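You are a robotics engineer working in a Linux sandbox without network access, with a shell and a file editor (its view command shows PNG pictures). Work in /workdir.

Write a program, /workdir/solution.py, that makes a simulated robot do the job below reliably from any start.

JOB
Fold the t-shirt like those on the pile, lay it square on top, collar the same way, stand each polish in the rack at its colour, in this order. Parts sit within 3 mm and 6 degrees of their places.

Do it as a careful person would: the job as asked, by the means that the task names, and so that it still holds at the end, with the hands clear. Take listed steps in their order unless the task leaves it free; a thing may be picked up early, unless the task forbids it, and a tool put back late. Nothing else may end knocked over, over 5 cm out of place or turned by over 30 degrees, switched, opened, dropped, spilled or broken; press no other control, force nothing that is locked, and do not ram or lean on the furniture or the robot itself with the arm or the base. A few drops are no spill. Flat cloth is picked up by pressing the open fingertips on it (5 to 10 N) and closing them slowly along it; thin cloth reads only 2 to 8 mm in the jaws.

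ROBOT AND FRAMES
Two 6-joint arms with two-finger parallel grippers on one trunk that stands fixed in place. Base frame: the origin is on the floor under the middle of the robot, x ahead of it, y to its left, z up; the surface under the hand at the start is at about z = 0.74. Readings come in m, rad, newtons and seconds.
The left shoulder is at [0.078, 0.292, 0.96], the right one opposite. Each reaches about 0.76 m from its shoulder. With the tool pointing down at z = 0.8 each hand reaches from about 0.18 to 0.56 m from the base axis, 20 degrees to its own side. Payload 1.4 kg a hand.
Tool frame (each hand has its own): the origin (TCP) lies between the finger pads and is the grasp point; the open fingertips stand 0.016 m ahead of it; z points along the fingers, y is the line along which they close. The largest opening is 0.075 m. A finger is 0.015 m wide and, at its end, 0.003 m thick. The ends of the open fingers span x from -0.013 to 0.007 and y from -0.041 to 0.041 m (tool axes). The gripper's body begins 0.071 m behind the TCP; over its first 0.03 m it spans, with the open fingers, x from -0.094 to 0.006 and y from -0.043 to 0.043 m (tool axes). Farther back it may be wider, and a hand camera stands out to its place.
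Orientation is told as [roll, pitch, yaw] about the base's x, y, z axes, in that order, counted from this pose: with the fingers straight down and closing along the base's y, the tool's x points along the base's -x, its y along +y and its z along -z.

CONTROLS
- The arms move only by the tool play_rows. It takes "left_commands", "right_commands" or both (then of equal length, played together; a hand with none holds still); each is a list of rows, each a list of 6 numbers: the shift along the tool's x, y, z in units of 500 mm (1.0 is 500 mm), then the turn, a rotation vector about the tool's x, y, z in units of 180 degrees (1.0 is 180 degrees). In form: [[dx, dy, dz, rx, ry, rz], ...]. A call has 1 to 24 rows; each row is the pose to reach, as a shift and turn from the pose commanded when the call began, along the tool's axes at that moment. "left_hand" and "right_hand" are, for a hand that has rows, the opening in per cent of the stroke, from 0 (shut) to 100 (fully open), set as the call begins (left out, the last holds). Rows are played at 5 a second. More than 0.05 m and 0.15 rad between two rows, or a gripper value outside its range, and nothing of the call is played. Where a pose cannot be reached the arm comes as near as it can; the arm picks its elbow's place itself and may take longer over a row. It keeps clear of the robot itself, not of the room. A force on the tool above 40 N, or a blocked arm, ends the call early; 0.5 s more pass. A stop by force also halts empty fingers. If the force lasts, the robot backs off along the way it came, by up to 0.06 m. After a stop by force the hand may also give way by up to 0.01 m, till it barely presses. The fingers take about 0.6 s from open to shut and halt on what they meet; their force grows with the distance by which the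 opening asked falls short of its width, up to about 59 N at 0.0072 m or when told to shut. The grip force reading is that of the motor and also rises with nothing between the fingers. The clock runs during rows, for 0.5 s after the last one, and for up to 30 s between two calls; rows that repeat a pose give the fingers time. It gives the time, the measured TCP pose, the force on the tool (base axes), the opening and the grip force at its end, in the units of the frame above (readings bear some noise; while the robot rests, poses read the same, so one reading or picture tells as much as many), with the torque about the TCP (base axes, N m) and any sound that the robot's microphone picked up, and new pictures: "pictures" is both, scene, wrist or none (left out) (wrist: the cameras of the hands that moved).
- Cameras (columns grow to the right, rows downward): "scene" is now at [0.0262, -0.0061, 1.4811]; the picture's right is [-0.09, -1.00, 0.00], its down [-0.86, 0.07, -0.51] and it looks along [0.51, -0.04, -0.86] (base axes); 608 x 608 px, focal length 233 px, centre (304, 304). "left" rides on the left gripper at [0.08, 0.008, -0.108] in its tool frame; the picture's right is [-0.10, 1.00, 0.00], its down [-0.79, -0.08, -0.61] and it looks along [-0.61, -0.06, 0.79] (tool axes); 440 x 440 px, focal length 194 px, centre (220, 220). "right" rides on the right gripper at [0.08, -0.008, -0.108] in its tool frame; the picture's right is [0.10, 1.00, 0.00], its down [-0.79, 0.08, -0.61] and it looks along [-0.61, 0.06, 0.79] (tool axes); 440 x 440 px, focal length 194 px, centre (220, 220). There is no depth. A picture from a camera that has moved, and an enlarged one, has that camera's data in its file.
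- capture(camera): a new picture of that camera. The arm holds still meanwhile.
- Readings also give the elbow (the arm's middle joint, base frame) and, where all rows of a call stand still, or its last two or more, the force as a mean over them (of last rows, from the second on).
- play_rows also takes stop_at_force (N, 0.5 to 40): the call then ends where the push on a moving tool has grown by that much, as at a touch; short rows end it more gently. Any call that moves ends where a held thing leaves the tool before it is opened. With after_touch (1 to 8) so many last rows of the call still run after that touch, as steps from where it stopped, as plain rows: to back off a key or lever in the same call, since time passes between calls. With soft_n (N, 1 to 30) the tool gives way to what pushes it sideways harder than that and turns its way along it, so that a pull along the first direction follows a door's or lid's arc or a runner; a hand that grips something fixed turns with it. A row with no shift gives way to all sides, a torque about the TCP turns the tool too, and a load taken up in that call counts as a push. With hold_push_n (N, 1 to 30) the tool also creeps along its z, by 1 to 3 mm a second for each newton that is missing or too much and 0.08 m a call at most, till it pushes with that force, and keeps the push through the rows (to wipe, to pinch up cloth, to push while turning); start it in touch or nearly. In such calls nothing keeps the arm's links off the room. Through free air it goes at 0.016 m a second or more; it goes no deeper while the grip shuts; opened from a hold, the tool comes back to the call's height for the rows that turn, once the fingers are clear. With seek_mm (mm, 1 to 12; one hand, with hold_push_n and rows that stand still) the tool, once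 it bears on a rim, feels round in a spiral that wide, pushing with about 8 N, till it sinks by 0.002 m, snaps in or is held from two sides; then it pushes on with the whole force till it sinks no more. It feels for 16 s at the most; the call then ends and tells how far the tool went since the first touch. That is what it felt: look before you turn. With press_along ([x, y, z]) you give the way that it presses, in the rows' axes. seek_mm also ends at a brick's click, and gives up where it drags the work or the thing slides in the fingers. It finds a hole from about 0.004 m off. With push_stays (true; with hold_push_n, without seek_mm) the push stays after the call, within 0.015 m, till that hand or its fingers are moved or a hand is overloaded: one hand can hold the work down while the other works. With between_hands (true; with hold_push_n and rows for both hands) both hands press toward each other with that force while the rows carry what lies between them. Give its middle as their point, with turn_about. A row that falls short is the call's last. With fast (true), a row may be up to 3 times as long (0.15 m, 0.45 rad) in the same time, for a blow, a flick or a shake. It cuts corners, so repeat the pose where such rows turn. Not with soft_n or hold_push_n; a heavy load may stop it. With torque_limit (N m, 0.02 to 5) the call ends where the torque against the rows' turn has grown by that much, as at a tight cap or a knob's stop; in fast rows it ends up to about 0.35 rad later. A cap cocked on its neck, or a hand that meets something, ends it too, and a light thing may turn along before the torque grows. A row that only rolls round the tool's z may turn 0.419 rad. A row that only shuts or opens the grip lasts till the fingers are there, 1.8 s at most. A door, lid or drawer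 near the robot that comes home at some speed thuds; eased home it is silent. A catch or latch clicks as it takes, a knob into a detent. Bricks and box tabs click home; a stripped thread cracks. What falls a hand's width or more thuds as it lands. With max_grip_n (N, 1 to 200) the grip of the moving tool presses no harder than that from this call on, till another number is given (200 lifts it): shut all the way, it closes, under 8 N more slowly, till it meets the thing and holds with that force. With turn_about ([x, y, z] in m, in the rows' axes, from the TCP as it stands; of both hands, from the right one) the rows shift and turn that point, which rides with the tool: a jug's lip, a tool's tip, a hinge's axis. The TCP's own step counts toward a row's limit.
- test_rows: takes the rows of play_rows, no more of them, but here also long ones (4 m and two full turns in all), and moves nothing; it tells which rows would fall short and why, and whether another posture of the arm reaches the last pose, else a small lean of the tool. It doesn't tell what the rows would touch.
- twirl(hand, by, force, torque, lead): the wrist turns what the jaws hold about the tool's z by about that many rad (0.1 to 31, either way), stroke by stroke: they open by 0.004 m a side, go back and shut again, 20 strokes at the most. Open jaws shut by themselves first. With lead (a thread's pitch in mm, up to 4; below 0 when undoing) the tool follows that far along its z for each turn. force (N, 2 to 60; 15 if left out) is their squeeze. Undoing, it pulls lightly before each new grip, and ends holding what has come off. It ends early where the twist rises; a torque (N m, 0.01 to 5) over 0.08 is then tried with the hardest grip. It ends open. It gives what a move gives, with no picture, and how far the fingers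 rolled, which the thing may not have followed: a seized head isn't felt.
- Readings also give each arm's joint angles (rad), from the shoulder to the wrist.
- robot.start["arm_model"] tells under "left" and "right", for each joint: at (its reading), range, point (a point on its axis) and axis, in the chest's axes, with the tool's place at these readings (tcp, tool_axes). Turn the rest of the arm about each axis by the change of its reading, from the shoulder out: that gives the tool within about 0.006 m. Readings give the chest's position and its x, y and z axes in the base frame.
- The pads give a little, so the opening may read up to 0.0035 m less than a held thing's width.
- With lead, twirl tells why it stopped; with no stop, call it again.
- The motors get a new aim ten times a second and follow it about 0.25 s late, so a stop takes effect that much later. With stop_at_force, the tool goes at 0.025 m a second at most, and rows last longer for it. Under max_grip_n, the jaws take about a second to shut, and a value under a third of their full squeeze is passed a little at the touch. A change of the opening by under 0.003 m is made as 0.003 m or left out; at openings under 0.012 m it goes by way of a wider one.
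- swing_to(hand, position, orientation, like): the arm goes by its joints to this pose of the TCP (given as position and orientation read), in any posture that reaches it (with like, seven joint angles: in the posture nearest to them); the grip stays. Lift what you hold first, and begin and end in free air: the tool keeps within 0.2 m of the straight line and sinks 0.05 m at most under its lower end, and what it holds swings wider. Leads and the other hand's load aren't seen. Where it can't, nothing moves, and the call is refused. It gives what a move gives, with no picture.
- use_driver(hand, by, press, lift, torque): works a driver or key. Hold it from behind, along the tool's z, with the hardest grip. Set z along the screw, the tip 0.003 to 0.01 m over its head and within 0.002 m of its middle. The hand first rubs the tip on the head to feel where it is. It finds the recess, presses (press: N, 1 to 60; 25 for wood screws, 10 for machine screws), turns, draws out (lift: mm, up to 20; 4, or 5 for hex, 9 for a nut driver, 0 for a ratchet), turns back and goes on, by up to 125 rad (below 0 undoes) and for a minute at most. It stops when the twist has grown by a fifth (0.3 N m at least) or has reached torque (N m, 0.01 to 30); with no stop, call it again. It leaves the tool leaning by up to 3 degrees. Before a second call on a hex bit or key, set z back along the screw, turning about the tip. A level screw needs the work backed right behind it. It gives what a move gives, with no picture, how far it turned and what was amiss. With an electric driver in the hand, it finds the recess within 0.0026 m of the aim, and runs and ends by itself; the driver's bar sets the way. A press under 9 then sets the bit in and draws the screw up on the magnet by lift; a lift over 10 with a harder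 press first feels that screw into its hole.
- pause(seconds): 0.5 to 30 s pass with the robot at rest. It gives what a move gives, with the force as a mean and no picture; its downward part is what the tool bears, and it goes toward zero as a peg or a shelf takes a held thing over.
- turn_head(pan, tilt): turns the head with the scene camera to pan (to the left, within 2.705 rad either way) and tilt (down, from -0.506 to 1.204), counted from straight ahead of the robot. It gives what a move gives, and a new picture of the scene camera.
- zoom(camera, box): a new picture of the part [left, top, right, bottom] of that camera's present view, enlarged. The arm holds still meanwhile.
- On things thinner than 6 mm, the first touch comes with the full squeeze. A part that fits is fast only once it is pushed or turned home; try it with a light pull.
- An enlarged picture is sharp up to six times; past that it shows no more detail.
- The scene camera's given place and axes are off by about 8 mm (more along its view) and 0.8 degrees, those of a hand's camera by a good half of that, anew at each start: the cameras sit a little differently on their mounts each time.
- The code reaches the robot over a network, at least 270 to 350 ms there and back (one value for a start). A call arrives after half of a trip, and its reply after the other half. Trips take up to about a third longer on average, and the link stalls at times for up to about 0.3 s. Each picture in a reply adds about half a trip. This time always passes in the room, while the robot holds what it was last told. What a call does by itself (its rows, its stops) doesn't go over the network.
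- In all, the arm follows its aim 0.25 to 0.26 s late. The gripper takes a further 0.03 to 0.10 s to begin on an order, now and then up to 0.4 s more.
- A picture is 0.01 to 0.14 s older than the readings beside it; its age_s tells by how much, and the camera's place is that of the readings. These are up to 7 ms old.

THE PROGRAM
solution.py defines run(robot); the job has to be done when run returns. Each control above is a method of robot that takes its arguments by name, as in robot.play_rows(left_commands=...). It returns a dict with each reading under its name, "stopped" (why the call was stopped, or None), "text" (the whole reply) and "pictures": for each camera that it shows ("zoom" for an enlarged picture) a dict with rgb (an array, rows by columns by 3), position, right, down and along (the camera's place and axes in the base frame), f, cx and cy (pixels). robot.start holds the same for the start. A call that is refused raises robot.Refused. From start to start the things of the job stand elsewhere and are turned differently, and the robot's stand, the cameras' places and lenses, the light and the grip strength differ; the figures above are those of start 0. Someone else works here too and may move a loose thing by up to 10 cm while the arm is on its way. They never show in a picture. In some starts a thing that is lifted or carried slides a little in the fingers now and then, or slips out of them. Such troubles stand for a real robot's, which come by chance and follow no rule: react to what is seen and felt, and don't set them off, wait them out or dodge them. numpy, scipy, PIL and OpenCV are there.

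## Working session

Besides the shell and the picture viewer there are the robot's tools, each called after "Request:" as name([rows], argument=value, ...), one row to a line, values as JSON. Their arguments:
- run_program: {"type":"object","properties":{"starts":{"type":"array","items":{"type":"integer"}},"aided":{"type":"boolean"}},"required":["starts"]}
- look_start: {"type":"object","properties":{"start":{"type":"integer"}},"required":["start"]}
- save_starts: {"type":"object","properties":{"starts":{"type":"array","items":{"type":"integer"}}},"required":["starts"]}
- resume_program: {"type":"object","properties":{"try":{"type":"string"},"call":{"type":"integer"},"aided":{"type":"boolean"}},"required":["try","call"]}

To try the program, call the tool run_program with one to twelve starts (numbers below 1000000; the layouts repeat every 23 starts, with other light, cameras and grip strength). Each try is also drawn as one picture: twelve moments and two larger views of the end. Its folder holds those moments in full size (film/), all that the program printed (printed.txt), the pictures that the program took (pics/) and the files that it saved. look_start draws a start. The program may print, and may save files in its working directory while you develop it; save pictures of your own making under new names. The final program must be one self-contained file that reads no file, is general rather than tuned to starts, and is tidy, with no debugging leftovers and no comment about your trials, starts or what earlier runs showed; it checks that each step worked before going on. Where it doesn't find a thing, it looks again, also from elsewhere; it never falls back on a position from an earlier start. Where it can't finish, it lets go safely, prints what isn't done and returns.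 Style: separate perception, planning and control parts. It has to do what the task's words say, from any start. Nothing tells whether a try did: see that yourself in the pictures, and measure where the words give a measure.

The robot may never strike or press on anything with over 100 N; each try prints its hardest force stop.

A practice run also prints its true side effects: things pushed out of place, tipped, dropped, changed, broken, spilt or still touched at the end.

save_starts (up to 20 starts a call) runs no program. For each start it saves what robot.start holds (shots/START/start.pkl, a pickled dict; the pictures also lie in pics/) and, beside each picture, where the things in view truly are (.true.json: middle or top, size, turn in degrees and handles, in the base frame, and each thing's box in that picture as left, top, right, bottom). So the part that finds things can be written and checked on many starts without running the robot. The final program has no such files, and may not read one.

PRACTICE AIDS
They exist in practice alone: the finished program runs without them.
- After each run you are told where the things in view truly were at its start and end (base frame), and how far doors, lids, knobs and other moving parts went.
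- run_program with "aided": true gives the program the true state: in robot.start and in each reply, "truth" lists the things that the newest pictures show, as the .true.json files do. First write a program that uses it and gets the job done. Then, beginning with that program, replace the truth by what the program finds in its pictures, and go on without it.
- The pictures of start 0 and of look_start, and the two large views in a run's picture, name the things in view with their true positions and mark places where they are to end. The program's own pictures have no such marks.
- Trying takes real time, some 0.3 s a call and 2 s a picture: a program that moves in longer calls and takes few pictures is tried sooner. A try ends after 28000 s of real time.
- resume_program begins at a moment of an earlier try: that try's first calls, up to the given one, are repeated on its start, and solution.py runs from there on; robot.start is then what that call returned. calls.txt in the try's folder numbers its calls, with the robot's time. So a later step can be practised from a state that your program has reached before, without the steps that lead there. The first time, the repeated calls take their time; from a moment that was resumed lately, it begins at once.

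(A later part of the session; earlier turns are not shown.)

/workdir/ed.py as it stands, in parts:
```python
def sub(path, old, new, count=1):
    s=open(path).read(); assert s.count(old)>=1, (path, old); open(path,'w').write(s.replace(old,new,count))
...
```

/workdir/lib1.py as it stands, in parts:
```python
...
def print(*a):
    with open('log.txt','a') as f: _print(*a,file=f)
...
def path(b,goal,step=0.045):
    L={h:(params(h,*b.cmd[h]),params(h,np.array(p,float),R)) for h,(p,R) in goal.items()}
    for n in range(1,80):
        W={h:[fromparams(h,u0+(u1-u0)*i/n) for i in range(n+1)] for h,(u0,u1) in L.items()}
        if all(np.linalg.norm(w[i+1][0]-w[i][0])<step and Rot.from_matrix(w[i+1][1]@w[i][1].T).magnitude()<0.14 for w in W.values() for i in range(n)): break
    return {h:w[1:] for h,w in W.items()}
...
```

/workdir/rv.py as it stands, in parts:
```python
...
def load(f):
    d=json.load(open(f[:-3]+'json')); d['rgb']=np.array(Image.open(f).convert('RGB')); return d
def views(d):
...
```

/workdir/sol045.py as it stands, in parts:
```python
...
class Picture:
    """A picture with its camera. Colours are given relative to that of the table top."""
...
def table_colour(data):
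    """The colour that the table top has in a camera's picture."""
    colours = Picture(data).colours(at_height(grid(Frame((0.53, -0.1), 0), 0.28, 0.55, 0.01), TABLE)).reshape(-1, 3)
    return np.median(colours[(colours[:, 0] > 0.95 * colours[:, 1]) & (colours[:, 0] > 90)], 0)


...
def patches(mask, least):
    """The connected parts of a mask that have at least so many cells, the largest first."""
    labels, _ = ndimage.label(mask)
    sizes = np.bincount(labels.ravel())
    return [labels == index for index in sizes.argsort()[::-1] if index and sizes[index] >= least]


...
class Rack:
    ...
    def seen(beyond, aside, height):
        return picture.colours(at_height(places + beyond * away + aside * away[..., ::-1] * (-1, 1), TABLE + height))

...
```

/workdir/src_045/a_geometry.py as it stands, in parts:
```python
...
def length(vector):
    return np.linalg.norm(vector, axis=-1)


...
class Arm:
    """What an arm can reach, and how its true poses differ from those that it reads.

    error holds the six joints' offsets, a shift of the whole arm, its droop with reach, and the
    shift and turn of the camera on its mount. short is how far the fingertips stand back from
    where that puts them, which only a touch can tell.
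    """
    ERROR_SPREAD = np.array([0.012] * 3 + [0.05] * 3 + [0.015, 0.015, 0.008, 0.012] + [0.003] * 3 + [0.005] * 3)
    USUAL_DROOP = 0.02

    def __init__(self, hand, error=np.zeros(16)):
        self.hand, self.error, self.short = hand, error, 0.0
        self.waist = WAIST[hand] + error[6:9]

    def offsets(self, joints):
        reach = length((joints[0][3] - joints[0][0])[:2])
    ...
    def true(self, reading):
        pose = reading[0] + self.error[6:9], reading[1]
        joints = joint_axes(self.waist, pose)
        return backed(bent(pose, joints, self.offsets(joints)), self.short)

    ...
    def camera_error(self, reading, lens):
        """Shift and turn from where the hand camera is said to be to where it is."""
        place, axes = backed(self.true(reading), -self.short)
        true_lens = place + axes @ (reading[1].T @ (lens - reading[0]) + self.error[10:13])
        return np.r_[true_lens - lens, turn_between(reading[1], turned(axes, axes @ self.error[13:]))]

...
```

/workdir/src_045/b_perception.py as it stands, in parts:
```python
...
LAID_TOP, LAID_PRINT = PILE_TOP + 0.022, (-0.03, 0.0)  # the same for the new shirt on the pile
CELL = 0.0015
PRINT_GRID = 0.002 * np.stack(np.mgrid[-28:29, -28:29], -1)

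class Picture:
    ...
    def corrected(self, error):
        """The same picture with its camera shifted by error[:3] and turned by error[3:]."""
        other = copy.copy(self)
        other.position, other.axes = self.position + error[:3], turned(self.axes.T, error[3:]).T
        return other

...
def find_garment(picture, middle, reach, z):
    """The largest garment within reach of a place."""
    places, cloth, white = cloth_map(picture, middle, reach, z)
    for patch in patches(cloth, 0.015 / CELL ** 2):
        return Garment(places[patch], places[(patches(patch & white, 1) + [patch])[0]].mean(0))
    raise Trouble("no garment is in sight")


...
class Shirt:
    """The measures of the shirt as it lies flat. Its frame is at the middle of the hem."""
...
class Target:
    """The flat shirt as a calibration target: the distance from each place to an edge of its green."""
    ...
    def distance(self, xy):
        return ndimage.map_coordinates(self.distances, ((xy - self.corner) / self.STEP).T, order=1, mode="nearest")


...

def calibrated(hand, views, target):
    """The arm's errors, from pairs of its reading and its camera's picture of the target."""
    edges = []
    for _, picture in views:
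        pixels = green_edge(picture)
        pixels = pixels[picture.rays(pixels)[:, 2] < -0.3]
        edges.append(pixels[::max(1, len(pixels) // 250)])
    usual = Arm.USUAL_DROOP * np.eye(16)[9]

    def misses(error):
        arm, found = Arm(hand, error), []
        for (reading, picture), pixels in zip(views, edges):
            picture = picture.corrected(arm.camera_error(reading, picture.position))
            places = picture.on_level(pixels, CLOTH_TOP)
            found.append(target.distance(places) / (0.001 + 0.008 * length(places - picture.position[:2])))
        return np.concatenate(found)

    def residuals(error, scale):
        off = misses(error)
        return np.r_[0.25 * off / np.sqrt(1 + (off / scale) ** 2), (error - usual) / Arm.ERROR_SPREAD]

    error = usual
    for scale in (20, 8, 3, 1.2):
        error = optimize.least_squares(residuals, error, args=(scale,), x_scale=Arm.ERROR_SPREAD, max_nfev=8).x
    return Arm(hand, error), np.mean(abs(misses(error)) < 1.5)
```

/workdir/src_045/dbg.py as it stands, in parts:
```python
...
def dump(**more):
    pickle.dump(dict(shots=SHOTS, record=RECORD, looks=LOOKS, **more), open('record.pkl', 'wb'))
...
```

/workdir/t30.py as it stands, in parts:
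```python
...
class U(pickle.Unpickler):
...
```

View /workdir/m.png

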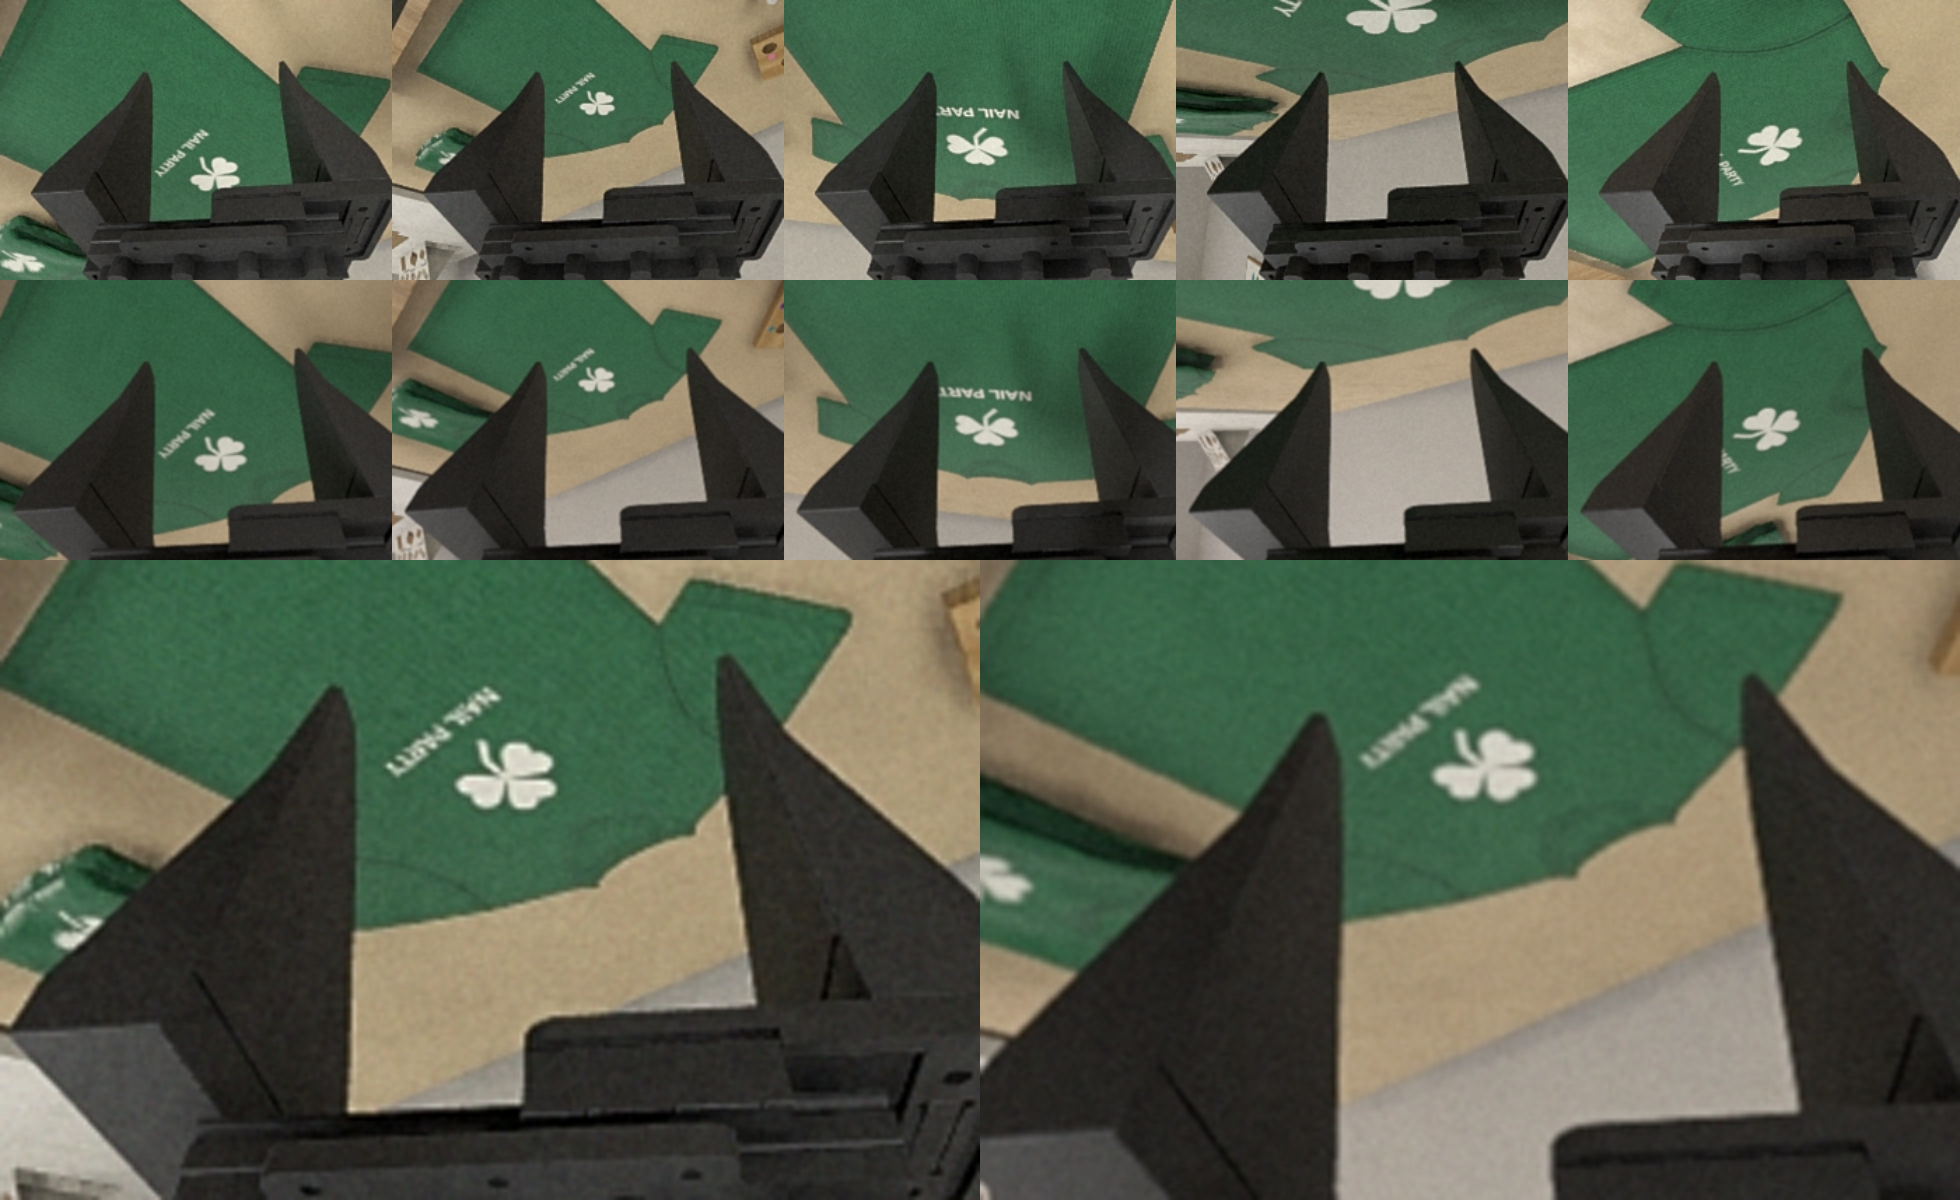

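```bash
cd /workdir; cat > t70.py <<'E'
import glob,os,json,pickle,numpy as np,cv2,importlib
from PIL import Image
from rv import load
from scipy import ndimage
S=importlib.import_module('sol045')
np.set_printoptions(suppress=True,linewidth=200,precision=2)
def finger_ends(pictures):
    shade=np.median([p.rgb[...,1] for p in pictures],0)
    ends=[]
    for col in (168,272):
        win=shade[165:235,col-25:col+26]
        dark=np.percentile(win,4)
        light=np.percentile(win,60)
        mask=S.patches(win<(dark+min(light,0.6))/2,1)[0]
        rows,cols=np.nonzero(mask)
        top=rows<rows.min()+5
        ends.append((cols[top].mean()+col-25,rows[top].mean()+165,dark,light))
    return np.array(ends)
if __name__=='__main__':
    out={}; seen=set()
    for d in sorted(glob.glob('runs/0[34]*_start*'))[::-1]:
        s=int(d.split('start')[1])
        if s in seen or not os.path.isdir(d+'/pics'): continue
        try:
            r={}
            for hand in S.HANDS:
                L=sorted(glob.glob(f'{d}/pics/*_{hand}.png'))[1:6]
                D=[load(f) for f in L]; col=S.table_colour(D[0])
                r[hand]=finger_ends([S.Picture(x,col) for x in D]); f=D[0]['f']
            seen.add(s); out[s]=(d,r)
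            print(s,f,*[r[h][:,:2].ravel() for h in S.HANDS],*[round(r[h][1,0]-r[h][0,0],1) for h in S.HANDS],r['left'][0,2:],r['right'][0,2:])
        except Exception as e: print(d,'err',e)
    pickle.dump(out,open('ends.pkl','wb'))
E
python3 t70.py | awk 'NR<=45'; python3 -c "
import pickle,numpy as np
o=pickle.load(open('ends.pkl','rb')); print(len(o))
for h in ('left','right'):
    a=np.array([r[h][:,:2].ravel() for d,r in o.values()]); print(h,a.mean(0),a.std(0),a.min(0),a.max(0),(a[:,2]-a[:,0]).mean(),(a[:,2]-a[:,0]).std(),(a[:,3]-a[:,1]).mean(),(a[:,3]-a[:,1]).std())
"
```

```text
runs/046_start5013 err list index out of range
5019 193.6 [164.13 196.29 274.48 186.33] [171.39 200.36 273.17 208.33] 110.4 101.8 [0.25 0.71] [0.3  0.62]
5018 193.6 [173.25 204.32 275.79 196.38] [163.46 196.42 277.92 205.62] 102.5 114.5 [0.27 0.68] [0.28 0.64]
5017 193.6 [160.07 202.56 273.61 192.36] [165.24 199.41 269.77 207.5 ] 113.5 104.5 [0.29 0.7 ] [0.32 0.67]
5016 193.6 [165.25 205.32 268.   196.41] [163.33 196.44 269.26 205.41] 102.8 105.9 [0.26 0.71] [0.26 0.57]
5015 193.6 [168.69 205.5  273.44 197.44] [167.07 194.56 272.17 203.33] 104.7 105.1 [0.27 0.72] [0.28 0.61]
5014 193.6 [165.76 201.41 272.76 192.41] [171.18 194.5  274.68 202.39] 107.0 103.5 [0.23 0.69] [0.27 0.55]
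5013 193.6 [162.83 204.33 261.91 196.3 ] [168.61 201.25 271.36 209.39] 99.1 102.7 [0.27 0.68] [0.28 0.65]
5012 193.6 [163.52 211.41 273.29 201.5 ] [162.07 193.56 280.19 203.34] 109.8 118.1 [0.28 0.73] [0.26 0.5 ]
5011 193.6 [165.79 203.67 273.39 195.25] [166.58 190.54 274.24 200.41] 107.6 107.7 [0.29 0.75] [0.28 0.6 ]
5010 193.6 [160.81 202.34 270.93 191.56] [171.62 202.35 275.75 211.34] 110.1 104.1 [0.27 0.71] [0.28 0.64]
5009 193.6 [169.13 208.48 270.05 199.45] [157.62 196.35 268.24 204.41] 100.9 110.6 [0.26 0.66] [0.3  0.61]
5008 193.6 [167.07 203.56 275.14 193.43] [161.39 200.36 270.67 209.44] 108.1 109.3 [0.24 0.66] [0.29 0.58]
5007 193.6 [166.86 202.43 269.38 194.35] [167.77 191.31 272.36 200.39] 102.5 104.6 [0.28 0.75] [0.3  0.64]
5006 193.6 [155.29 201.64 277.82 192.5 ] [164.24 197.41 273.   206.56] 122.5 108.8 [0.26 0.67] [0.3  0.61]
5005 193.6 [169.96 204.61 274.36 196.44] [161.07 195.56 262.78 203.61] 104.4 101.7 [0.28 0.74] [0.29 0.58]
5004 193.6 [168.22 196.61 269.76 188.41] [167.74 195.41 273.48 205.33] 101.5 105.7 [0.26 0.71] [0.28 0.55]
5003 193.6 [164.89 206.52 269.68 197.64] [164.23 195.5  275.8  205.33] 104.8 111.6 [0.21 0.58] [0.26 0.61]
5002 193.6 [167.83 210.33 277.61 201.36] [168.24 188.41 279.13 198.4 ] 109.8 110.9 [0.26 0.69] [0.29 0.58]
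5001 193.6 [160.71 204.35 270.35 194.61] [170.48 190.61 277.54 200.5 ] 109.6 107.1 [0.28 0.77] [0.27 0.55]
5000 193.6 [163.03 207.33 271.08 197.6 ] [170.48 192.28 276.97 201.33] 108.0 106.5 [0.25 0.66] [0.27 0.56]
4021 193.6 [167.32 206.39 278.76 197.41] [167.64 200.44 273.97 209.33] 111.4 106.3 [0.23 0.65] [0.27 0.58]
4016 193.6 [162.71 206.35 271.39 197.25] [167.65 197.61 267.07 206.34] 108.7 99.4 [0.28 0.73] [0.28 0.57]
3041 193.6 [159.32 207.39 266.92 198.32] [164.33 194.33 274.85 203.33] 107.6 110.5 [0.28 0.7 ] [0.26 0.54]
3021 193.6 [166.25 201.5  269.91 193.3 ] [160.18 196.5  278.56 205.59] 103.7 118.4 [0.26 0.71] [0.29 0.62]
4030 193.6 [172.74 205.41 284.29 195.5 ] [161.97 198.41 269.75 207.34] 111.6 107.8 [0.29 0.72] [0.28 0.59]
4024 193.6 [164.25 208.32 271.29 199.5 ] [162.58 198.54 271.19 208.52] 107.0 108.6 [0.29 0.72] [0.29 0.66]
4023 193.6 [167.83 199.33 276.29 189.5 ] [161.39 200.36 264.69 209.31] 108.5 103.3 [0.27 0.72] [0.27 0.53]
4022 193.6 [165.03 204.33 276.45 196.68] [158.18 202.5  270.8  211.6 ] 111.4 112.6 [0.26 0.7 ] [0.24 0.54]
4020 193.6 [171.35 203.52 273.35 194.61] [166.23 205.5  268.73 213.23] 102.0 102.5 [0.25 0.73] [0.26 0.56]
4019 193.6 [171.33 212.58 283.56 203.56] [160.92 195.68 268.53 204.33] 112.2 107.6 [0.27 0.69] [0.28 0.57]
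4018 193.6 [169.82 207.32 268.75 198.5 ] [167.96 202.61 273.75 211.34] 98.9 105.8 [0.3  0.78] [0.29 0.66]
4017 193.6 [167.46 210.5  272.38 202.5 ] [168.46 198.42 273.56 207.41] 104.9 105.1 [0.28 0.73] [0.28 0.59]
4015 193.6 [173.32 204.4  275.29 195.5 ] [166.68 199.4  269.96 207.52] 102.0 103.3 [0.26 0.7 ] [0.28 0.57]
4014 193.6 [174.52 199.33 277.96 190.48] [163.33 192.33 276.64 202.36] 103.4 113.3 [0.24 0.71] [0.29 0.66]
3039 193.6 [169.39 204.36 278.87 196.29] [162.33 194.44 273.06 204.32] 109.5 110.7 [0.24 0.69] [0.3  0.63]
3047 193.6 [162.67 195.39 275.82 185.5 ] [163.07 189.56 270.04 198.58] 113.2 107.0 [0.27 0.72] [0.29 0.61]
3046 193.6 [170.79 204.67 275.67 196.33] [160.76 198.35 272.63 206.56] 104.9 111.9 [0.25 0.69] [0.27 0.56]
3045 193.6 [168.2  205.33 273.35 196.61] [167.65 195.61 271.63 204.47] 105.1 104.0 [0.28 0.76] [0.28 0.59]
3044 193.6 [171.93 205.34 273.96 197.48] [162.18 196.5  269.17 205.33] 102.0 107.0 [0.26 0.68] [0.3  0.61]
3043 193.6 [168.34 201.28 268.29 192.5 ] [159.08 190.65 265.7  200.41] 99.9 106.6 [0.26 0.75] [0.29 0.67]
3042 193.6 [161.71 204.35 272.48 195.33] [170.52 195.33 270.97 204.33] 110.8 100.4 [0.26 0.67] [0.28 0.56]
3040 193.6 [169.96 205.61 276.29 196.5 ] [170.39 196.36 276.77 205.5 ] 106.3 106.4 [0.28 0.7 ] [0.27 0.66]
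3038 193.6 [167.56 200.44 267.64 192.44] [171.58 202.54 274.75 211.34] 100.1 103.2 [0.26 0.75] [0.26 0.6 ]
3037 193.6 [166.74 202.41 273.97 194.33] [166.24 191.41 273.41 200.48] 107.2 107.2 [0.25 0.68] [0.26 0.59]
103
left [166.36344158 204.37285179 273.36877618 195.35511415] [4.23923366 3.8996039  4.30159341 4.10966312] [155.28571429 194.6        261.91304348 184.6       ] [175.14814815 213.34482759 287.15625    205.60869565] 107.00533460431727 4.528691852790105 -9.017737634409098 0.783854613854366
right [166.2630818  195.8782802  272.68485542 204.87630488] [4.17963576 3.85746366 3.79464222 3.64129844] [156.36666667 187.4137931  262.7826087  197.43333333] [175.60714286 205.5        280.75       214.25806452] 106.42177361873078 3.938460581825433 8.998024682798375 0.6163076061429263
```

```bash
cd /workdir; cp -r src src_046; cat ed.py; cat > t71.py <<'E'
import glob,os,json,pickle,numpy as np,cv2,importlib
from rv import load
from t30 import U
from scipy import optimize
from scipy.spatial.transform import Rotation
S=importlib.import_module('sol045')
np.set_printoptions(suppress=True,linewidth=200,precision=4)
r=U(open('runs/044_start5000/record.pkl','rb')).load()
MOUNT={}
for hand in S.HANDS:
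    recs=[x for x in r['record'] if hand in (x[3].get('pictures') or {})]
    rep=recs[0][3]; d0=rep['pictures'][hand]
    R=Rotation.from_euler('xyz',rep[hand+'_orientation']).as_matrix()@S.TOOL_DOWN; t=np.array(rep[hand+'_position'])+S.TIP*R[:,2]
    p0=S.Picture(d0); MOUNT[hand]=(R.T@p0.axes.T,R.T@(p0.position-t))
def reading_of(hand,p):
    M,m=MOUNT[hand]; R=p.axes.T@np.linalg.inv(M); u,_,v=np.linalg.svd(R); R=u@v
    return p.position-R@m,R
def views_of(d,hand):
    D=[load(f) for f in sorted(glob.glob(f'{d}/pics/*_{hand}.png'))[1:6]]; col=S.table_colour(D[0])
    P=[S.Picture(x,col) for x in D]
    return [(reading_of(hand,p),p) for p in P]
ENDS=np.array([(0,-0.039,-0.002),(0,0.039,-0.002)])
def finger_ends(views):
    (place, axes), picture = views[0]
    shade = np.median([picture.rgb[..., 1] for _, picture in views], 0)
    ends = []
    for guess in picture.pixels(place + ENDS @ axes.T):
        pixels = np.float32(guess + np.stack(np.mgrid[-24:24:0.25, -28:28:0.25], -1))
        window = cv2.remap(shade, pixels, None, cv2.INTER_LINEAR)
        dark = pixels[S.patches(window < 1.55 * np.percentile(window, 4), 1)[0]]
        ends.append(dark[dark[:, 1] < dark[:, 1].min() + 6].mean(0))
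    return np.array(ends)
if __name__=='__main__':
    print(MOUNT)
    o=pickle.load(open('ends.pkl','rb')); res={h:[] for h in S.HANDS}; old={h:[] for h in S.HANDS}
    for s,(d,e) in o.items():
        for h in S.HANDS:
            v=views_of(d,h); res[h].append(finger_ends(v)); old[h].append(e[h][:,:2])
    for h in S.HANDS:
        a=np.array(res[h]); b=a-np.array(old[h]); print(h,a.mean(0).ravel(),b.mean(0).ravel(),b.std(0).ravel(),abs(b-b.mean(0)).max())
        sep=a[:,1]-a[:,0]; print('roll',np.degrees(np.arctan2(sep[:,1],sep[:,0])).std())
    def f(x):
        out=[]
        for h in S.HANDS:
            (t,R),p=views_of('runs/044_start5000',h)[0]
            out.append((p.pixels(t+np.array([(x[0],-x[1],x[2]),(x[0],x[1],x[2])])@R.T)-np.mean(res[h],0)).ravel())
        return np.concatenate(out)
    for z in (-0.002,-0.003,-0.004):
        fit=optimize.least_squares(lambda x:f(np.r_[x,z]),[0,0.039],x_scale=0.001,diff_step=None); print(z,fit.x,fit.fun)
E
python3 t71.py
```

```text
def sub(path, old, new, count=1):
    s=open(path).read(); assert s.count(old)>=1, (path, old); open(path,'w').write(s.replace(old,new,count))
def between(path, a, b, new):
    s=open(path).read(); i=s.index(a); j=s.index(b,i); open(path,'w').write(s[:i]+new+s[j:])
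{'left': (array([[-0.0977, -0.7872, -0.609 ],
       [ 0.9952, -0.077 , -0.0604],
       [ 0.0006, -0.6119,  0.7909]]), array([ 0.0794,  0.0074, -0.125 ])), 'right': (array([[ 0.0971, -0.7869, -0.6092],
       [ 0.9953,  0.0766,  0.0596],
       [-0.0002, -0.6121,  0.7907]]), array([ 0.0792, -0.0077, -0.1242]))}
left [166.1748 205.1707 273.6498 196.0723] [-0.1887  0.7978  0.281   0.7172] [0.0893 0.2125 0.1385 0.2087] 0.4892620173912521
roll 0.30418548
right [166.0389 196.4834 272.8529 205.5896] [-0.2242  0.6051  0.1681  0.7133] [0.1264 0.2201 0.0846 0.2198] 0.5862163369558642
roll 0.30762646
-0.002 [0.0024 0.0401] [ 1.1516 -0.171   0.5047  0.0355 -0.943   0.0091 -0.3629 -0.2199]
-0.003 [0.003  0.0398] [ 1.0697 -0.1634  0.426   0.0428 -0.8628  0.0199 -0.275  -0.2085]
-0.004 [0.0036 0.0394] [ 0.9864 -0.1557  0.3459  0.0502 -0.7813  0.031  -0.1856 -0.197 ]
```

```bash
cd /workdir; python3 - <<'E'
from ed import *
f='src/b_perception.py'
sub(f,'''def calibrated(hand, views, target):
    """The arm's errors, from pairs of its reading and its camera's picture of the target."""
    edges = []
''','''def finger_ends(views):
    """The pixels at which the open fingers end. They are dark in every view, unlike what lies behind them."""
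    (place, axes), picture = views[0]
    shade, ends = np.median([picture.rgb[..., 1] for _, picture in views], 0), []
    for guess in picture.pixels(place + FINGER_ENDS @ axes.T):
        pixels = np.float32(guess + np.stack(np.mgrid[-24:24:0.25, -28:28:0.25], -1))
        window = cv2.remap(shade, pixels, None, cv2.INTER_LINEAR)
        dark = pixels[patches(window < 1.55 * np.percentile(window, 4), 1)[0]]
        ends.append(dark[dark[:, 1] < dark[:, 1].min() + 6].mean(0))
    return np.array(ends)


def calibrated(hand, views, target):
    """The arm's errors, from pairs of its reading and its camera's picture of the target and the open fingers."""
    edges, ends = [], finger_ends(views)
''')
sub(f,'''            found.append(target.distance(places) / (0.001 + 0.008 * length(places - picture.position[:2])))
        return np.concatenate(found)

    def residuals(error, scale):
        off = misses(error)
        return np.r_[0.25 * off / np.sqrt(1 + (off / scale) ** 2), (error - usual) / Arm.ERROR_SPREAD]
''','''            found.append(target.distance(places) / (0.001 + 0.008 * length(places - picture.position[:2])))
        return np.concatenate(found)

    def finger_misses(error):
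        arm, (reading, picture) = Arm(hand, error), views[0]
        place, axes = arm.true(reading)
        picture = picture.corrected(arm.camera_error(reading, picture.position))
        return (picture.pixels(place + FINGER_ENDS @ axes.T) - ends).ravel()

    def residuals(error, scale):
        off = misses(error)
        return np.r_[0.25 * off / np.sqrt(1 + (off / scale) ** 2), finger_misses(error) / 0.4,
                     (error - usual) / Arm.ERROR_SPREAD]
''')
sub(f,'''CELL = 0.0015
''','''FINGER_ENDS = np.array([(0.003, -0.0398, -0.003), (0.003, 0.0398, -0.003)])  # when open, from the fingertips' place
CELL = 0.0015
''')
sub('src/a_geometry.py','[0.015, 0.015, 0.008, 0.012] + [0.003] * 3','[0.015, 0.015, 0.008, 0.012] + [0.005] * 3')
E
cat mkfinal.sh; ./mkfinal.sh w1.py; cat > t72.py <<'E'
import glob,os,sys,pickle,numpy as np,importlib
from t30 import U
from t71 import views_of
from scipy.spatial.transform import Rotation
from multiprocessing import Pool
O=importlib.import_module('sol045'); N=importlib.import_module('w1')
np.set_printoptions(suppress=True,linewidth=200,precision=1)
def reading(rep,hand):
    R=Rotation.from_euler('xyz',rep[hand+'_orientation']).as_matrix()@O.TOOL_DOWN; return np.array(rep[hand+'_position'])+O.TIP*R[:,2],R
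def job(d):
  try:
    r=U(open(d+'/record.pkl','rb')).load()
    l=r['looks'][0]; p=N.Picture(l[1],l[2]).corrected(l[3]); sh=N.Shirt(p,N.find_garment(p,(0.5,-0.14),(0.36,0.4),N.CLOTH_TOP)); T=N.Target(p,sh)
    rec=r['record']; out={}
    pin=[i for i,x in enumerate(rec) if x[0].startswith('pinch') and len(x[1])==2]
    groups=[i for i in pin if i-1 not in pin and rec[i-1][0].startswith('hover')]
    for h in N.HANDS:
        V=[]
        for x in [x for x in rec if h in (x[3].get('pictures') or {})][:5]: V.append((reading(x[3],h),x[3]['pictures'][h]))
        col=N.table_colour(V[0][1]); V=[(a,N.Picture(b,col)) for a,b in V]
        new,ag=N.calibrated(h,V,T); old=O.Arm(h,rec[-1][2][h])
        rd=[reading(rec[i][3],h) for i in groups]
        out[h]=dict(new=new.error,old=old.error,ag=ag,rd=rd)
    return d,out
  except Exception as e: return d,repr(e)
if __name__=='__main__':
    D=[os.path.dirname(f) for f in sorted(glob.glob('runs/04[0-4]_*/record.pkl')+glob.glob('runs/03[5-9]_*/record.pkl'))]
    print(len(D))
    with Pool(2) as P: R=dict(P.map(job,D))
    pickle.dump(R,open('recal.pkl','wb'))
E
OMP_NUM_THREADS=1 python3 t72.py
```

```text
#!/bin/bash
cd /workdir; cat src/[a-e]_*.py | grep -v '#DBG$' > ${1:-final.py}; python3 -m py_compile ${1:-final.py}; wc -l ${1:-final.py}
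1916 w1.py
74
```

```bash
cd /workdir; cat > t73.py <<'E'
import pickle,numpy as np,importlib
N=importlib.import_module('w1')
np.set_printoptions(suppress=True,linewidth=200,precision=1)
R=pickle.load(open('recal.pkl','rb')); A={h:[] for h in N.HANDS}
for d,o in R.items():
    if isinstance(o,str): print(d,o); continue
    line=[]
    for h in N.HANDS:
        x=o[h]
        if len(x['rd'])<2: continue
        new,old=N.Arm(h,x['new']),N.Arm(h,x['old'])
        z=[1000*(m.true(rd)[0][2]-N.TABLE) for m in (old,new) for rd in x['rd'][:2]]
        old.short=np.clip(0.0008-z[0]/1000,-0.01,0.01)
        diff=1000*(new.true(x['rd'][1])[0]-old.true(x['rd'][1])[0])
        z.append(1000*(old.true(x['rd'][1])[0][2]-N.TABLE))
        A[h].append(z+list(diff)+list(1000*x['new'][6:13])+list(np.degrees(x['new'][:6]))); line+=[np.array(z),diff,round(x['ag'],2)]
    if d>'runs/043': print(d[5:],*line)
for h in A:
    a=np.array(A[h]); print(h,len(a)); print(' mean',a.mean(0)); print(' std ',a.std(0)); print(' d2-d1 new',(a[:,3]-a[:,2]).mean(),(a[:,3]-a[:,2]).std())
E
python3 t73.py
```

```text
runs/035_start0 IndexError('list index out of range')
runs/035_start10 IndexError('list index out of range')
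runs/035_start13 IndexError('list index out of range')
runs/035_start14 IndexError('list index out of range')
runs/035_start17 IndexError('list index out of range')
runs/035_start18 IndexError('list index out of range')
runs/035_start2 IndexError('list index out of range')
runs/035_start21 IndexError('list index out of range')
runs/035_start3 IndexError('list index out of range')
runs/035_start4 IndexError('list index out of range')
runs/035_start5 IndexError('list index out of range')
runs/035_start9 IndexError('list index out of range')
043_start4014
043_start4015
043_start4016
043_start4017
043_start4018
043_start4019
043_start4020
043_start4021
043_start4022
043_start4023
043_start4024
043_start4030
044_start3021
044_start3041
044_start4016
044_start4021
044_start5000
044_start5001
044_start5002
044_start5003
044_start5004
044_start5005
044_start5006
044_start5007
left 0
 mean nan
 std  nan/workdir/t73.py:19: RuntimeWarning: Mean of empty slice.
  a=np.array(A[h]); print(h,len(a)); print(' mean',a.mean(0)); print(' std ',a.std(0)); print(' d2-d1 new',(a[:,3]-a[:,2]).mean(),(a[:,3]-a[:,2]).std())
numpy/_core/_methods.py:144: RuntimeWarning: invalid value encountered in scalar divide
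  ret = ret.dtype.type(ret / rcount)
numpy/_core/_methods.py:222: RuntimeWarning: Degrees of freedom <= 0 for slice
  ret = _var(a, axis=axis, dtype=dtype, out=out, ddof=ddof,
numpy/_core/_methods.py:180: RuntimeWarning: invalid value encountered in divide
  arrmean = um.true_divide(arrmean, div, out=arrmean,
numpy/_core/_methods.py:214: RuntimeWarning: invalid value encountered in scalar divide
  ret = ret.dtype.type(ret / rcount)
Traceback (most recent call last):
  File "/workdir/t73.py", line 19, in <module>
    a=np.array(A[h]); print(h,len(a)); print(' mean',a.mean(0)); print(' std ',a.std(0)); print(' d2-d1 new',(a[:,3]-a[:,2]).mean(),(a[:,3]-a[:,2]).std())
                                                                                                              ~^^^^^
IndexError: too many indices for array: array is 1-dimensional, but 2 were indexed
```

```bash
cd /workdir; grep -n -B4 -A6 PRESSED runs/044_start5000/log.txt | cut -c1-170
```

```text
88-   truth [0.526, -0.581, 0.771] -19.0
89-BARE 0.0
90- 118.2 pinch:1542 l7 p [0.509 0.008 0.74 ] err [ 21 -15  31] rot [-3 -4  0] F [0 0 7] gap 49.7 0 
91- 118.2 pinch:1542 r7 p [ 0.509 -0.288  0.741] err [18  3 23] rot [ 2 -4  0] F [ 0 -1  6] gap 50.0 0 
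92:PRESSED {'left': array([-1.,  1., -2.]), 'right': array([-0., -2., -1.])}
93- 122.8 pinch:1545 l1 p [0.506 0.008 0.739] err [ 18 -15  31] rot [-3 -4  0] F [0 0 7] gap 4.6 8 
94- 122.8 pinch:1545 r1 p [ 0.507 -0.288  0.741] err [16  4 23] rot [ 2 -3  0] F [1 0 8] gap 4.3 10 
95- 124.4 pinch:1546 l1 p [0.506 0.008 0.739] err [ 18 -15  31] rot [-3 -4  0] F [1 0 8] gap 4.6 8 
96- 124.4 pinch:1546 r1 p [ 0.507 -0.287  0.741] err [15  4 23] rot [ 2 -3  0] F [0 1 7] gap 3.5 55 
97- 125.7 pinch:1547 l2 p [0.506 0.008 0.739] err [ 18 -15  31] rot [-3 -4  0] F [-1 -1  7] gap 4.6 8 
98- 125.7 pinch:1547 r2 p [ 0.507 -0.287  0.741] err [15  4 23] rot [ 2 -3  0] F [0 0 8] gap 3.5 55 
--
226-   truth [0.414, -0.358, 0.75] 83.0
227-BARE 0.0
228- 286.6 pinch:1542 l7 p [0.428 0.046 0.743] err [ 20 -13  23] rot [-3 -4  0] F [ 2 -2  8] gap 71.6 0 
229- 286.6 pinch:1542 r7 p [ 0.365 -0.126  0.746] err [20 12 17] rot [ 3 -4  0] F [1 0 9] gap 72.1 0 
230:PRESSED {'left': array([ 0.,  2., -1.]), 'right': array([-0., -1.,  2.])}
231- 292.1 pinch:1545 l1 p [0.423 0.048 0.742] err [ 14 -11  21] rot [-2 -3  0] F [-2  1  7] gap 7.8 9 
232- 292.1 pinch:1545 r1 p [ 0.364 -0.124  0.746] err [18 13 17] rot [ 3 -4  0] F [0 0 9] gap 13.0 5 
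233- 293.6 pinch:1546 l1 p [0.423 0.048 0.742] err [ 14 -11  21] rot [-2 -3  0] F [-1  1  8] gap 7.8 10 
234- 293.6 pinch:1546 r1 p [ 0.364 -0.124  0.746] err [18 13 17] rot [ 3 -4  0] F [0 0 9] gap 7.8 22 
235- 294.9 pinch:1547 l2 p [0.423 0.048 0.742] err [ 14 -11  21] rot [-2 -3  0] F [-2  1  8] gap 7.8 10 
236- 294.9 pinch:1547 r2 p [ 0.364 -0.124  0.746] err [18 13 17] rot [ 3 -4  0] F [1 0 9] gap 7.8 22 
```

```bash
cd /workdir; sed -i "s/groups=\[i for i in pin if i-1 not in pin and rec\[i-1\]\[0\].startswith('hover')\]/groups=[i for i in pin if not rec[i-1][0].startswith('pinch')]/; s/03\[5-9\]/03[6-9]/" t72.py; OMP_NUM_THREADS=1 python3 t72.py; python3 t73.py; sed -n '98,108p;236,256p' runs/044_start5000/log.txt | cut -c1-170
```

```text
62
043_start4014 [2.  5.5 2.5 5.8 4.3] [3.1 2.5 1.5] 0.82 [-1.1  3.7  2.2  7.5  5.5] [-1.8 -1.9  2. ] 0.82
043_start4015 [2.8 6.6 3.5 7.3 4.8] [1.1 0.1 2.5] 0.74 [1.1 6.5 2.  7.2 6.2] [1. 0. 1.] 0.74
043_start4016 [-0.6  2.7  1.1  4.9  4.1] [-0.7  0.4  0.8] 0.82 [ 6.  12.3  0.8  7.4  7.4] [-1.8 -0.2  0. ] 0.73
043_start4017 [-4.7  0.3 -1.   3.9  5.4] [ 1.6 -0.8 -1.5] 0.76 [0.5 5.7 1.7 7.1 6. ] [-0.9  0.6  1.1] 0.8
043_start4018 [3.3 6.7 0.3 3.4 4.3] [ 2.5  0.3 -0.9] 0.75 [-0.5  3.8  3.3  7.6  5. ] [0.1 0.2 2.6] 0.77
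043_start4019 [-6.4 -3.1 -0.6  3.2  3.7] [ 0.1 -1.1 -0.4] 0.79 [0.2 4.6 1.8 6.1 5.2] [ 0.2 -1.4  0.9] 0.81
043_start4020 [1.7 5.8 0.8 5.  4.9] [3.  0.1 0.1] 0.76 [1.  6.5 2.4 7.9 6.3] [0.6 1.8 1.6] 0.78
043_start4021 [-2.   1.4  1.5  5.3  4. ] [-1.3  0.4  1.2] 0.81 [1.4 6.3 3.6 8.6 5.8] [ 0.  -1.6  2.8] 0.79
043_start4022 [-1.4  2.   0.9  4.3  4.1] [2.5 2.2 0.3] 0.79 [-3.7  1.2  3.6  8.4  5.4] [-0.3  0.2  3.1] 0.83
043_start4023 [-1.3  4.  -1.3  4.   6. ] [ 5.4  1.2 -2. ] 0.76 [1.4 6.  1.5 6.2 5.5] [-1.4 -1.6  0.7] 0.82
043_start4024 [-3.7  0.2 -0.6  3.1  4.4] [ 3.  -0.6 -1.3] 0.79 [-0.8  3.8  3.   7.5  5.3] [-0.3 -0.4  2.2] 0.81
043_start4030 [-1.4  1.3  1.1  4.1  3.4] [3.2 2.5 0.7] 0.73 [-2.   3.4  1.2  6.5  5.9] [ 0.6 -0.4  0.6] 0.82
044_start3021 [6.3 8.5 4.8 6.8 3.3] [0.6 1.6 3.5] 0.74 [-3.6  1.6  2.   7.2  5.8] [-3.3 -1.   1.5] 0.85
044_start3041 [-3.8  0.8 -0.7  3.5  5.1] [ 1.9 -1.7 -1.6] 0.78 [-1.1  3.7  1.2  6.3  5.5] [-1.5  0.2  0.8] 0.83
044_start4016 [-0.2  2.8  1.5  4.7  3.7] [-0.7  0.2  1. ] 0.83 [ 3.8 10.7  0.3  7.   7.9] [ 1.  -0.3 -0.9] 0.74
044_start4021 [-0.8  2.3  1.7  5.1  3.8] [-1.5  1.   1.3] 0.81 [1.7 5.8 4.3 8.2 5. ] [0.2 0.  3.2] 0.8
044_start5000 [-0.3  2.1  1.9  4.6  3.2] [-1.2  0.1  1.4] 0.82 [1.1 6.2 2.2 7.3 5.9] [ 0.1 -0.4  1.4] 0.76
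044_start5001 [-2.1  3.1 -0.5  5.   5.8] [-1.6  1.5 -0.8] 0.84 [-0.8  5.9  0.4  7.   7.4] [ 0.2 -0.2 -0.4] 0.74
044_start5002 [-3.5 -0.3 -0.5  3.1  3.7] [ 0.9  0.7 -0.7] 0.81 [-0.4  4.9  1.7  7.3  6. ] [-2.2 -0.1  1.3] 0.81
044_start5003 [-0.4  4.2  0.5  5.1  5.3] [ 1.1  1.6 -0.2] 0.81 [-0.6  4.3  2.8  8.   5.6] [-1.7 -1.3  2.5] 0.84
044_start5004 [3.4 8.7 1.6 6.9 6.2] [-0.1  0.8  0.7] 0.78 [1.5 6.  1.8 6.2 5.4] [-0.9 -0.8  0.9] 0.76
044_start5005 [0.1 3.2 1.2 4.4 3.9] [ 0.  -0.6  0.5] 0.81 [ 1.5  8.4 -0.   6.7  7.8] [ 1.3 -1.6 -1.1] 0.75
044_start5006 [-7.4 -3.  -1.2  3.4  4.7] [ 1.3  1.3 -1.3] 0.82 [-0.6  4.8  3.1  8.6  6.1] [-1.1 -1.1  2.5] 0.76
044_start5007 [0.4 5.2 1.9 6.5 5.6] [0.2 0.2 0.9] 0.8 [4.3 9.4 3.9 9.  6.2] [-0.8 -0.8  2.9] 0.77
left 61
 mean [-0.8  3.   0.8  4.7  4.5  0.3 -0.7  0.1  5.9  6.  -1.2 21.   0.1 -0.3  0.9 -0.3  0.   0.2  1.  -0.3 -1.1]
 std  [ 2.8  2.6  2.6  2.3  0.9  6.4  9.4  2.4 10.4  8.6  2.1  1.7  4.   2.7  4.9  0.4  0.2  0.2  1.9  1.4  1.9]
 d2-d1 new 3.929176981572915 0.950508441946121
right 61
 mean [ 0.7  5.9  1.8  7.   5.9 -1.5 -1.   1.1  4.  -1.7  1.4 20.1  0.4 -0.3 -0.2  0.   0.   0.1  1.3 -0.2  0.3]
 std  [ 2.3  2.4  4.2  3.4  0.9  6.8  3.5  3.7 10.1  3.5  2.8  1.7  4.4  2.3  4.5  0.4  0.2  0.3  1.9  1.3  2.3]
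 d2-d1 new 5.257715628577702 1.0662011066100137
 125.7 pinch:1547 r2 p [ 0.507 -0.287  0.741] err [15  4 23] rot [ 2 -3  0] F [0 0 8] gap 3.5 55 
LAYERS {'left': 1.94, 'right': 2.13}
 131.6 lay_down:1559 l24 p [0.438 0.067 1.037] err [ 2 -1 -3] rot [ 0  0 -1] F [11 -7  7] gap 4.6 7 
 131.6 lay_down:1559 r24 p [ 0.672 -0.105  1.038] err [-5  1 -2] rot [1 1 0] F [-9 -2 -4] gap 3.2 55 
 133.4 lay_down:1559 l4 p [0.409 0.119 1.038] err [ 4 -1 -2] rot [ 0 -1  0] F [ 2 -2  0] gap 4.6 7 
 133.4 lay_down:1559 r4 p [0.683 0.03  1.033] err [-4  1 -7] rot [0 2 0] F [-11  -5  -2] gap 3.2 55 
 134.9 lay_down:1559 l3 p [0.409 0.119 1.038] err [ 4 -2 -2] rot [ 0 -1  0] F [ 2 -1  1] gap 4.6 7 
 134.9 lay_down:1559 r3 p [0.683 0.03  1.034] err [-4  2 -6] rot [0 2 0] F [-3  0 -1] gap 3.2 55 
HANGS True {'left': 1.92, 'right': 1.94}
 139.2 lay_down:1563 l17 p [ 0.331 -0.112  0.757] err [ 2 -1  4] rot [0 0 0] F [ 3 -3  0] gap 4.6 8 
 139.2 lay_down:1563 r17 p [ 0.612 -0.2    0.757] err [1 3 5] rot [0 0 0] F [-8  1  1] gap 3.2 55 
 294.9 pinch:1547 r2 p [ 0.364 -0.124  0.746] err [18 13 17] rot [ 3 -4  0] F [1 0 9] gap 7.8 22 
LAYERS {'left': 3.97, 'right': 4.2}
 296.0 gauge_grips:1657 r1 p [ 0.364 -0.124  0.746] err [18 13 17] rot [ 3 -4  0] F [ 0  0 10] gap 7.8 23 
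   truth [0.398, -0.353, 0.771] 86.0
   truth [0.414, -0.358, 0.75] 83.0
SLACK 0.89 print [ 5. -7.] -4.8 slack 8 -1 tips [ 82. 109.] [-100.  112.] neck [array([109.,  24.])]
 301.9 lay_down:1559 l24 p [ 0.347 -0.205  1.163] err [-3 -1 -7] rot [ 1  1 -1] F [-5  7 -8] gap 7.6 8 
 301.9 lay_down:1559 r24 p [ 0.335 -0.39   1.159] err [-1  8 -1] rot [2 0 1] F [2 3 4] gap 7.3 19 
 303.2 lay_down:1559 l2 p [ 0.317 -0.251  1.162] err [-3 -1 -8] rot [ 1  1 -1] F [ 2 -4  3] gap 7.6 8 
 303.2 lay_down:1559 r2 p [ 0.315 -0.435  1.158] err [-2  9 -3] rot [2 0 1] F [ 0 -2  6] gap 7.3 19 
 304.7 lay_down:1559 l3 p [ 0.317 -0.251  1.162] err [-3 -1 -8] rot [ 1  1 -1] F [-1  0 -1] gap 7.6 8 
 304.7 lay_down:1559 r3 p [ 0.314 -0.436  1.158] err [-2  9 -3] rot [2 0 1] F [0 1 2] gap 7.3 19 
HANGS True {'left': 3.81, 'right': 3.84}
   truth [0.398, -0.353, 0.771] 86.0
   truth [0.414, -0.358, 0.75] 83.0
 310.6 lay_down:1563 l22 p [ 0.31  -0.255  0.802] err [ 1 -6  5] rot [-1  0  0] F [-5 14  0] gap 7.6 8 
 310.6 lay_down:1563 r22 p [ 0.307 -0.441  0.799] err [3 2 2] rot [ 0 -1  0] F [ 4 -1  0] gap 7.3 19 
 317.1 lay_down:1564 l2 p [ 0.31  -0.256  0.802] err [ 2 -7  5] rot [-2  0 -1] F [ 0 -2  0] gap 27.5 0 
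 317.1 lay_down:1564 r2 p [ 0.305 -0.442  0.797] err [1 2 0] rot [ 0 -1  0] F [1 0 1] gap 28.4 0 
 319.2 lay_down:1565 l6 p [ 0.285 -0.218  0.904] err [-1  0 -3] rot [0 0 0] F [-1  1 -2] gap 27.5 0 
 319.2 lay_down:1565 r6 p [ 0.281 -0.412  0.905] err [-2  0 -2] rot [0 0 0] F [ 0 -1 -2] gap 28.4 0 
```

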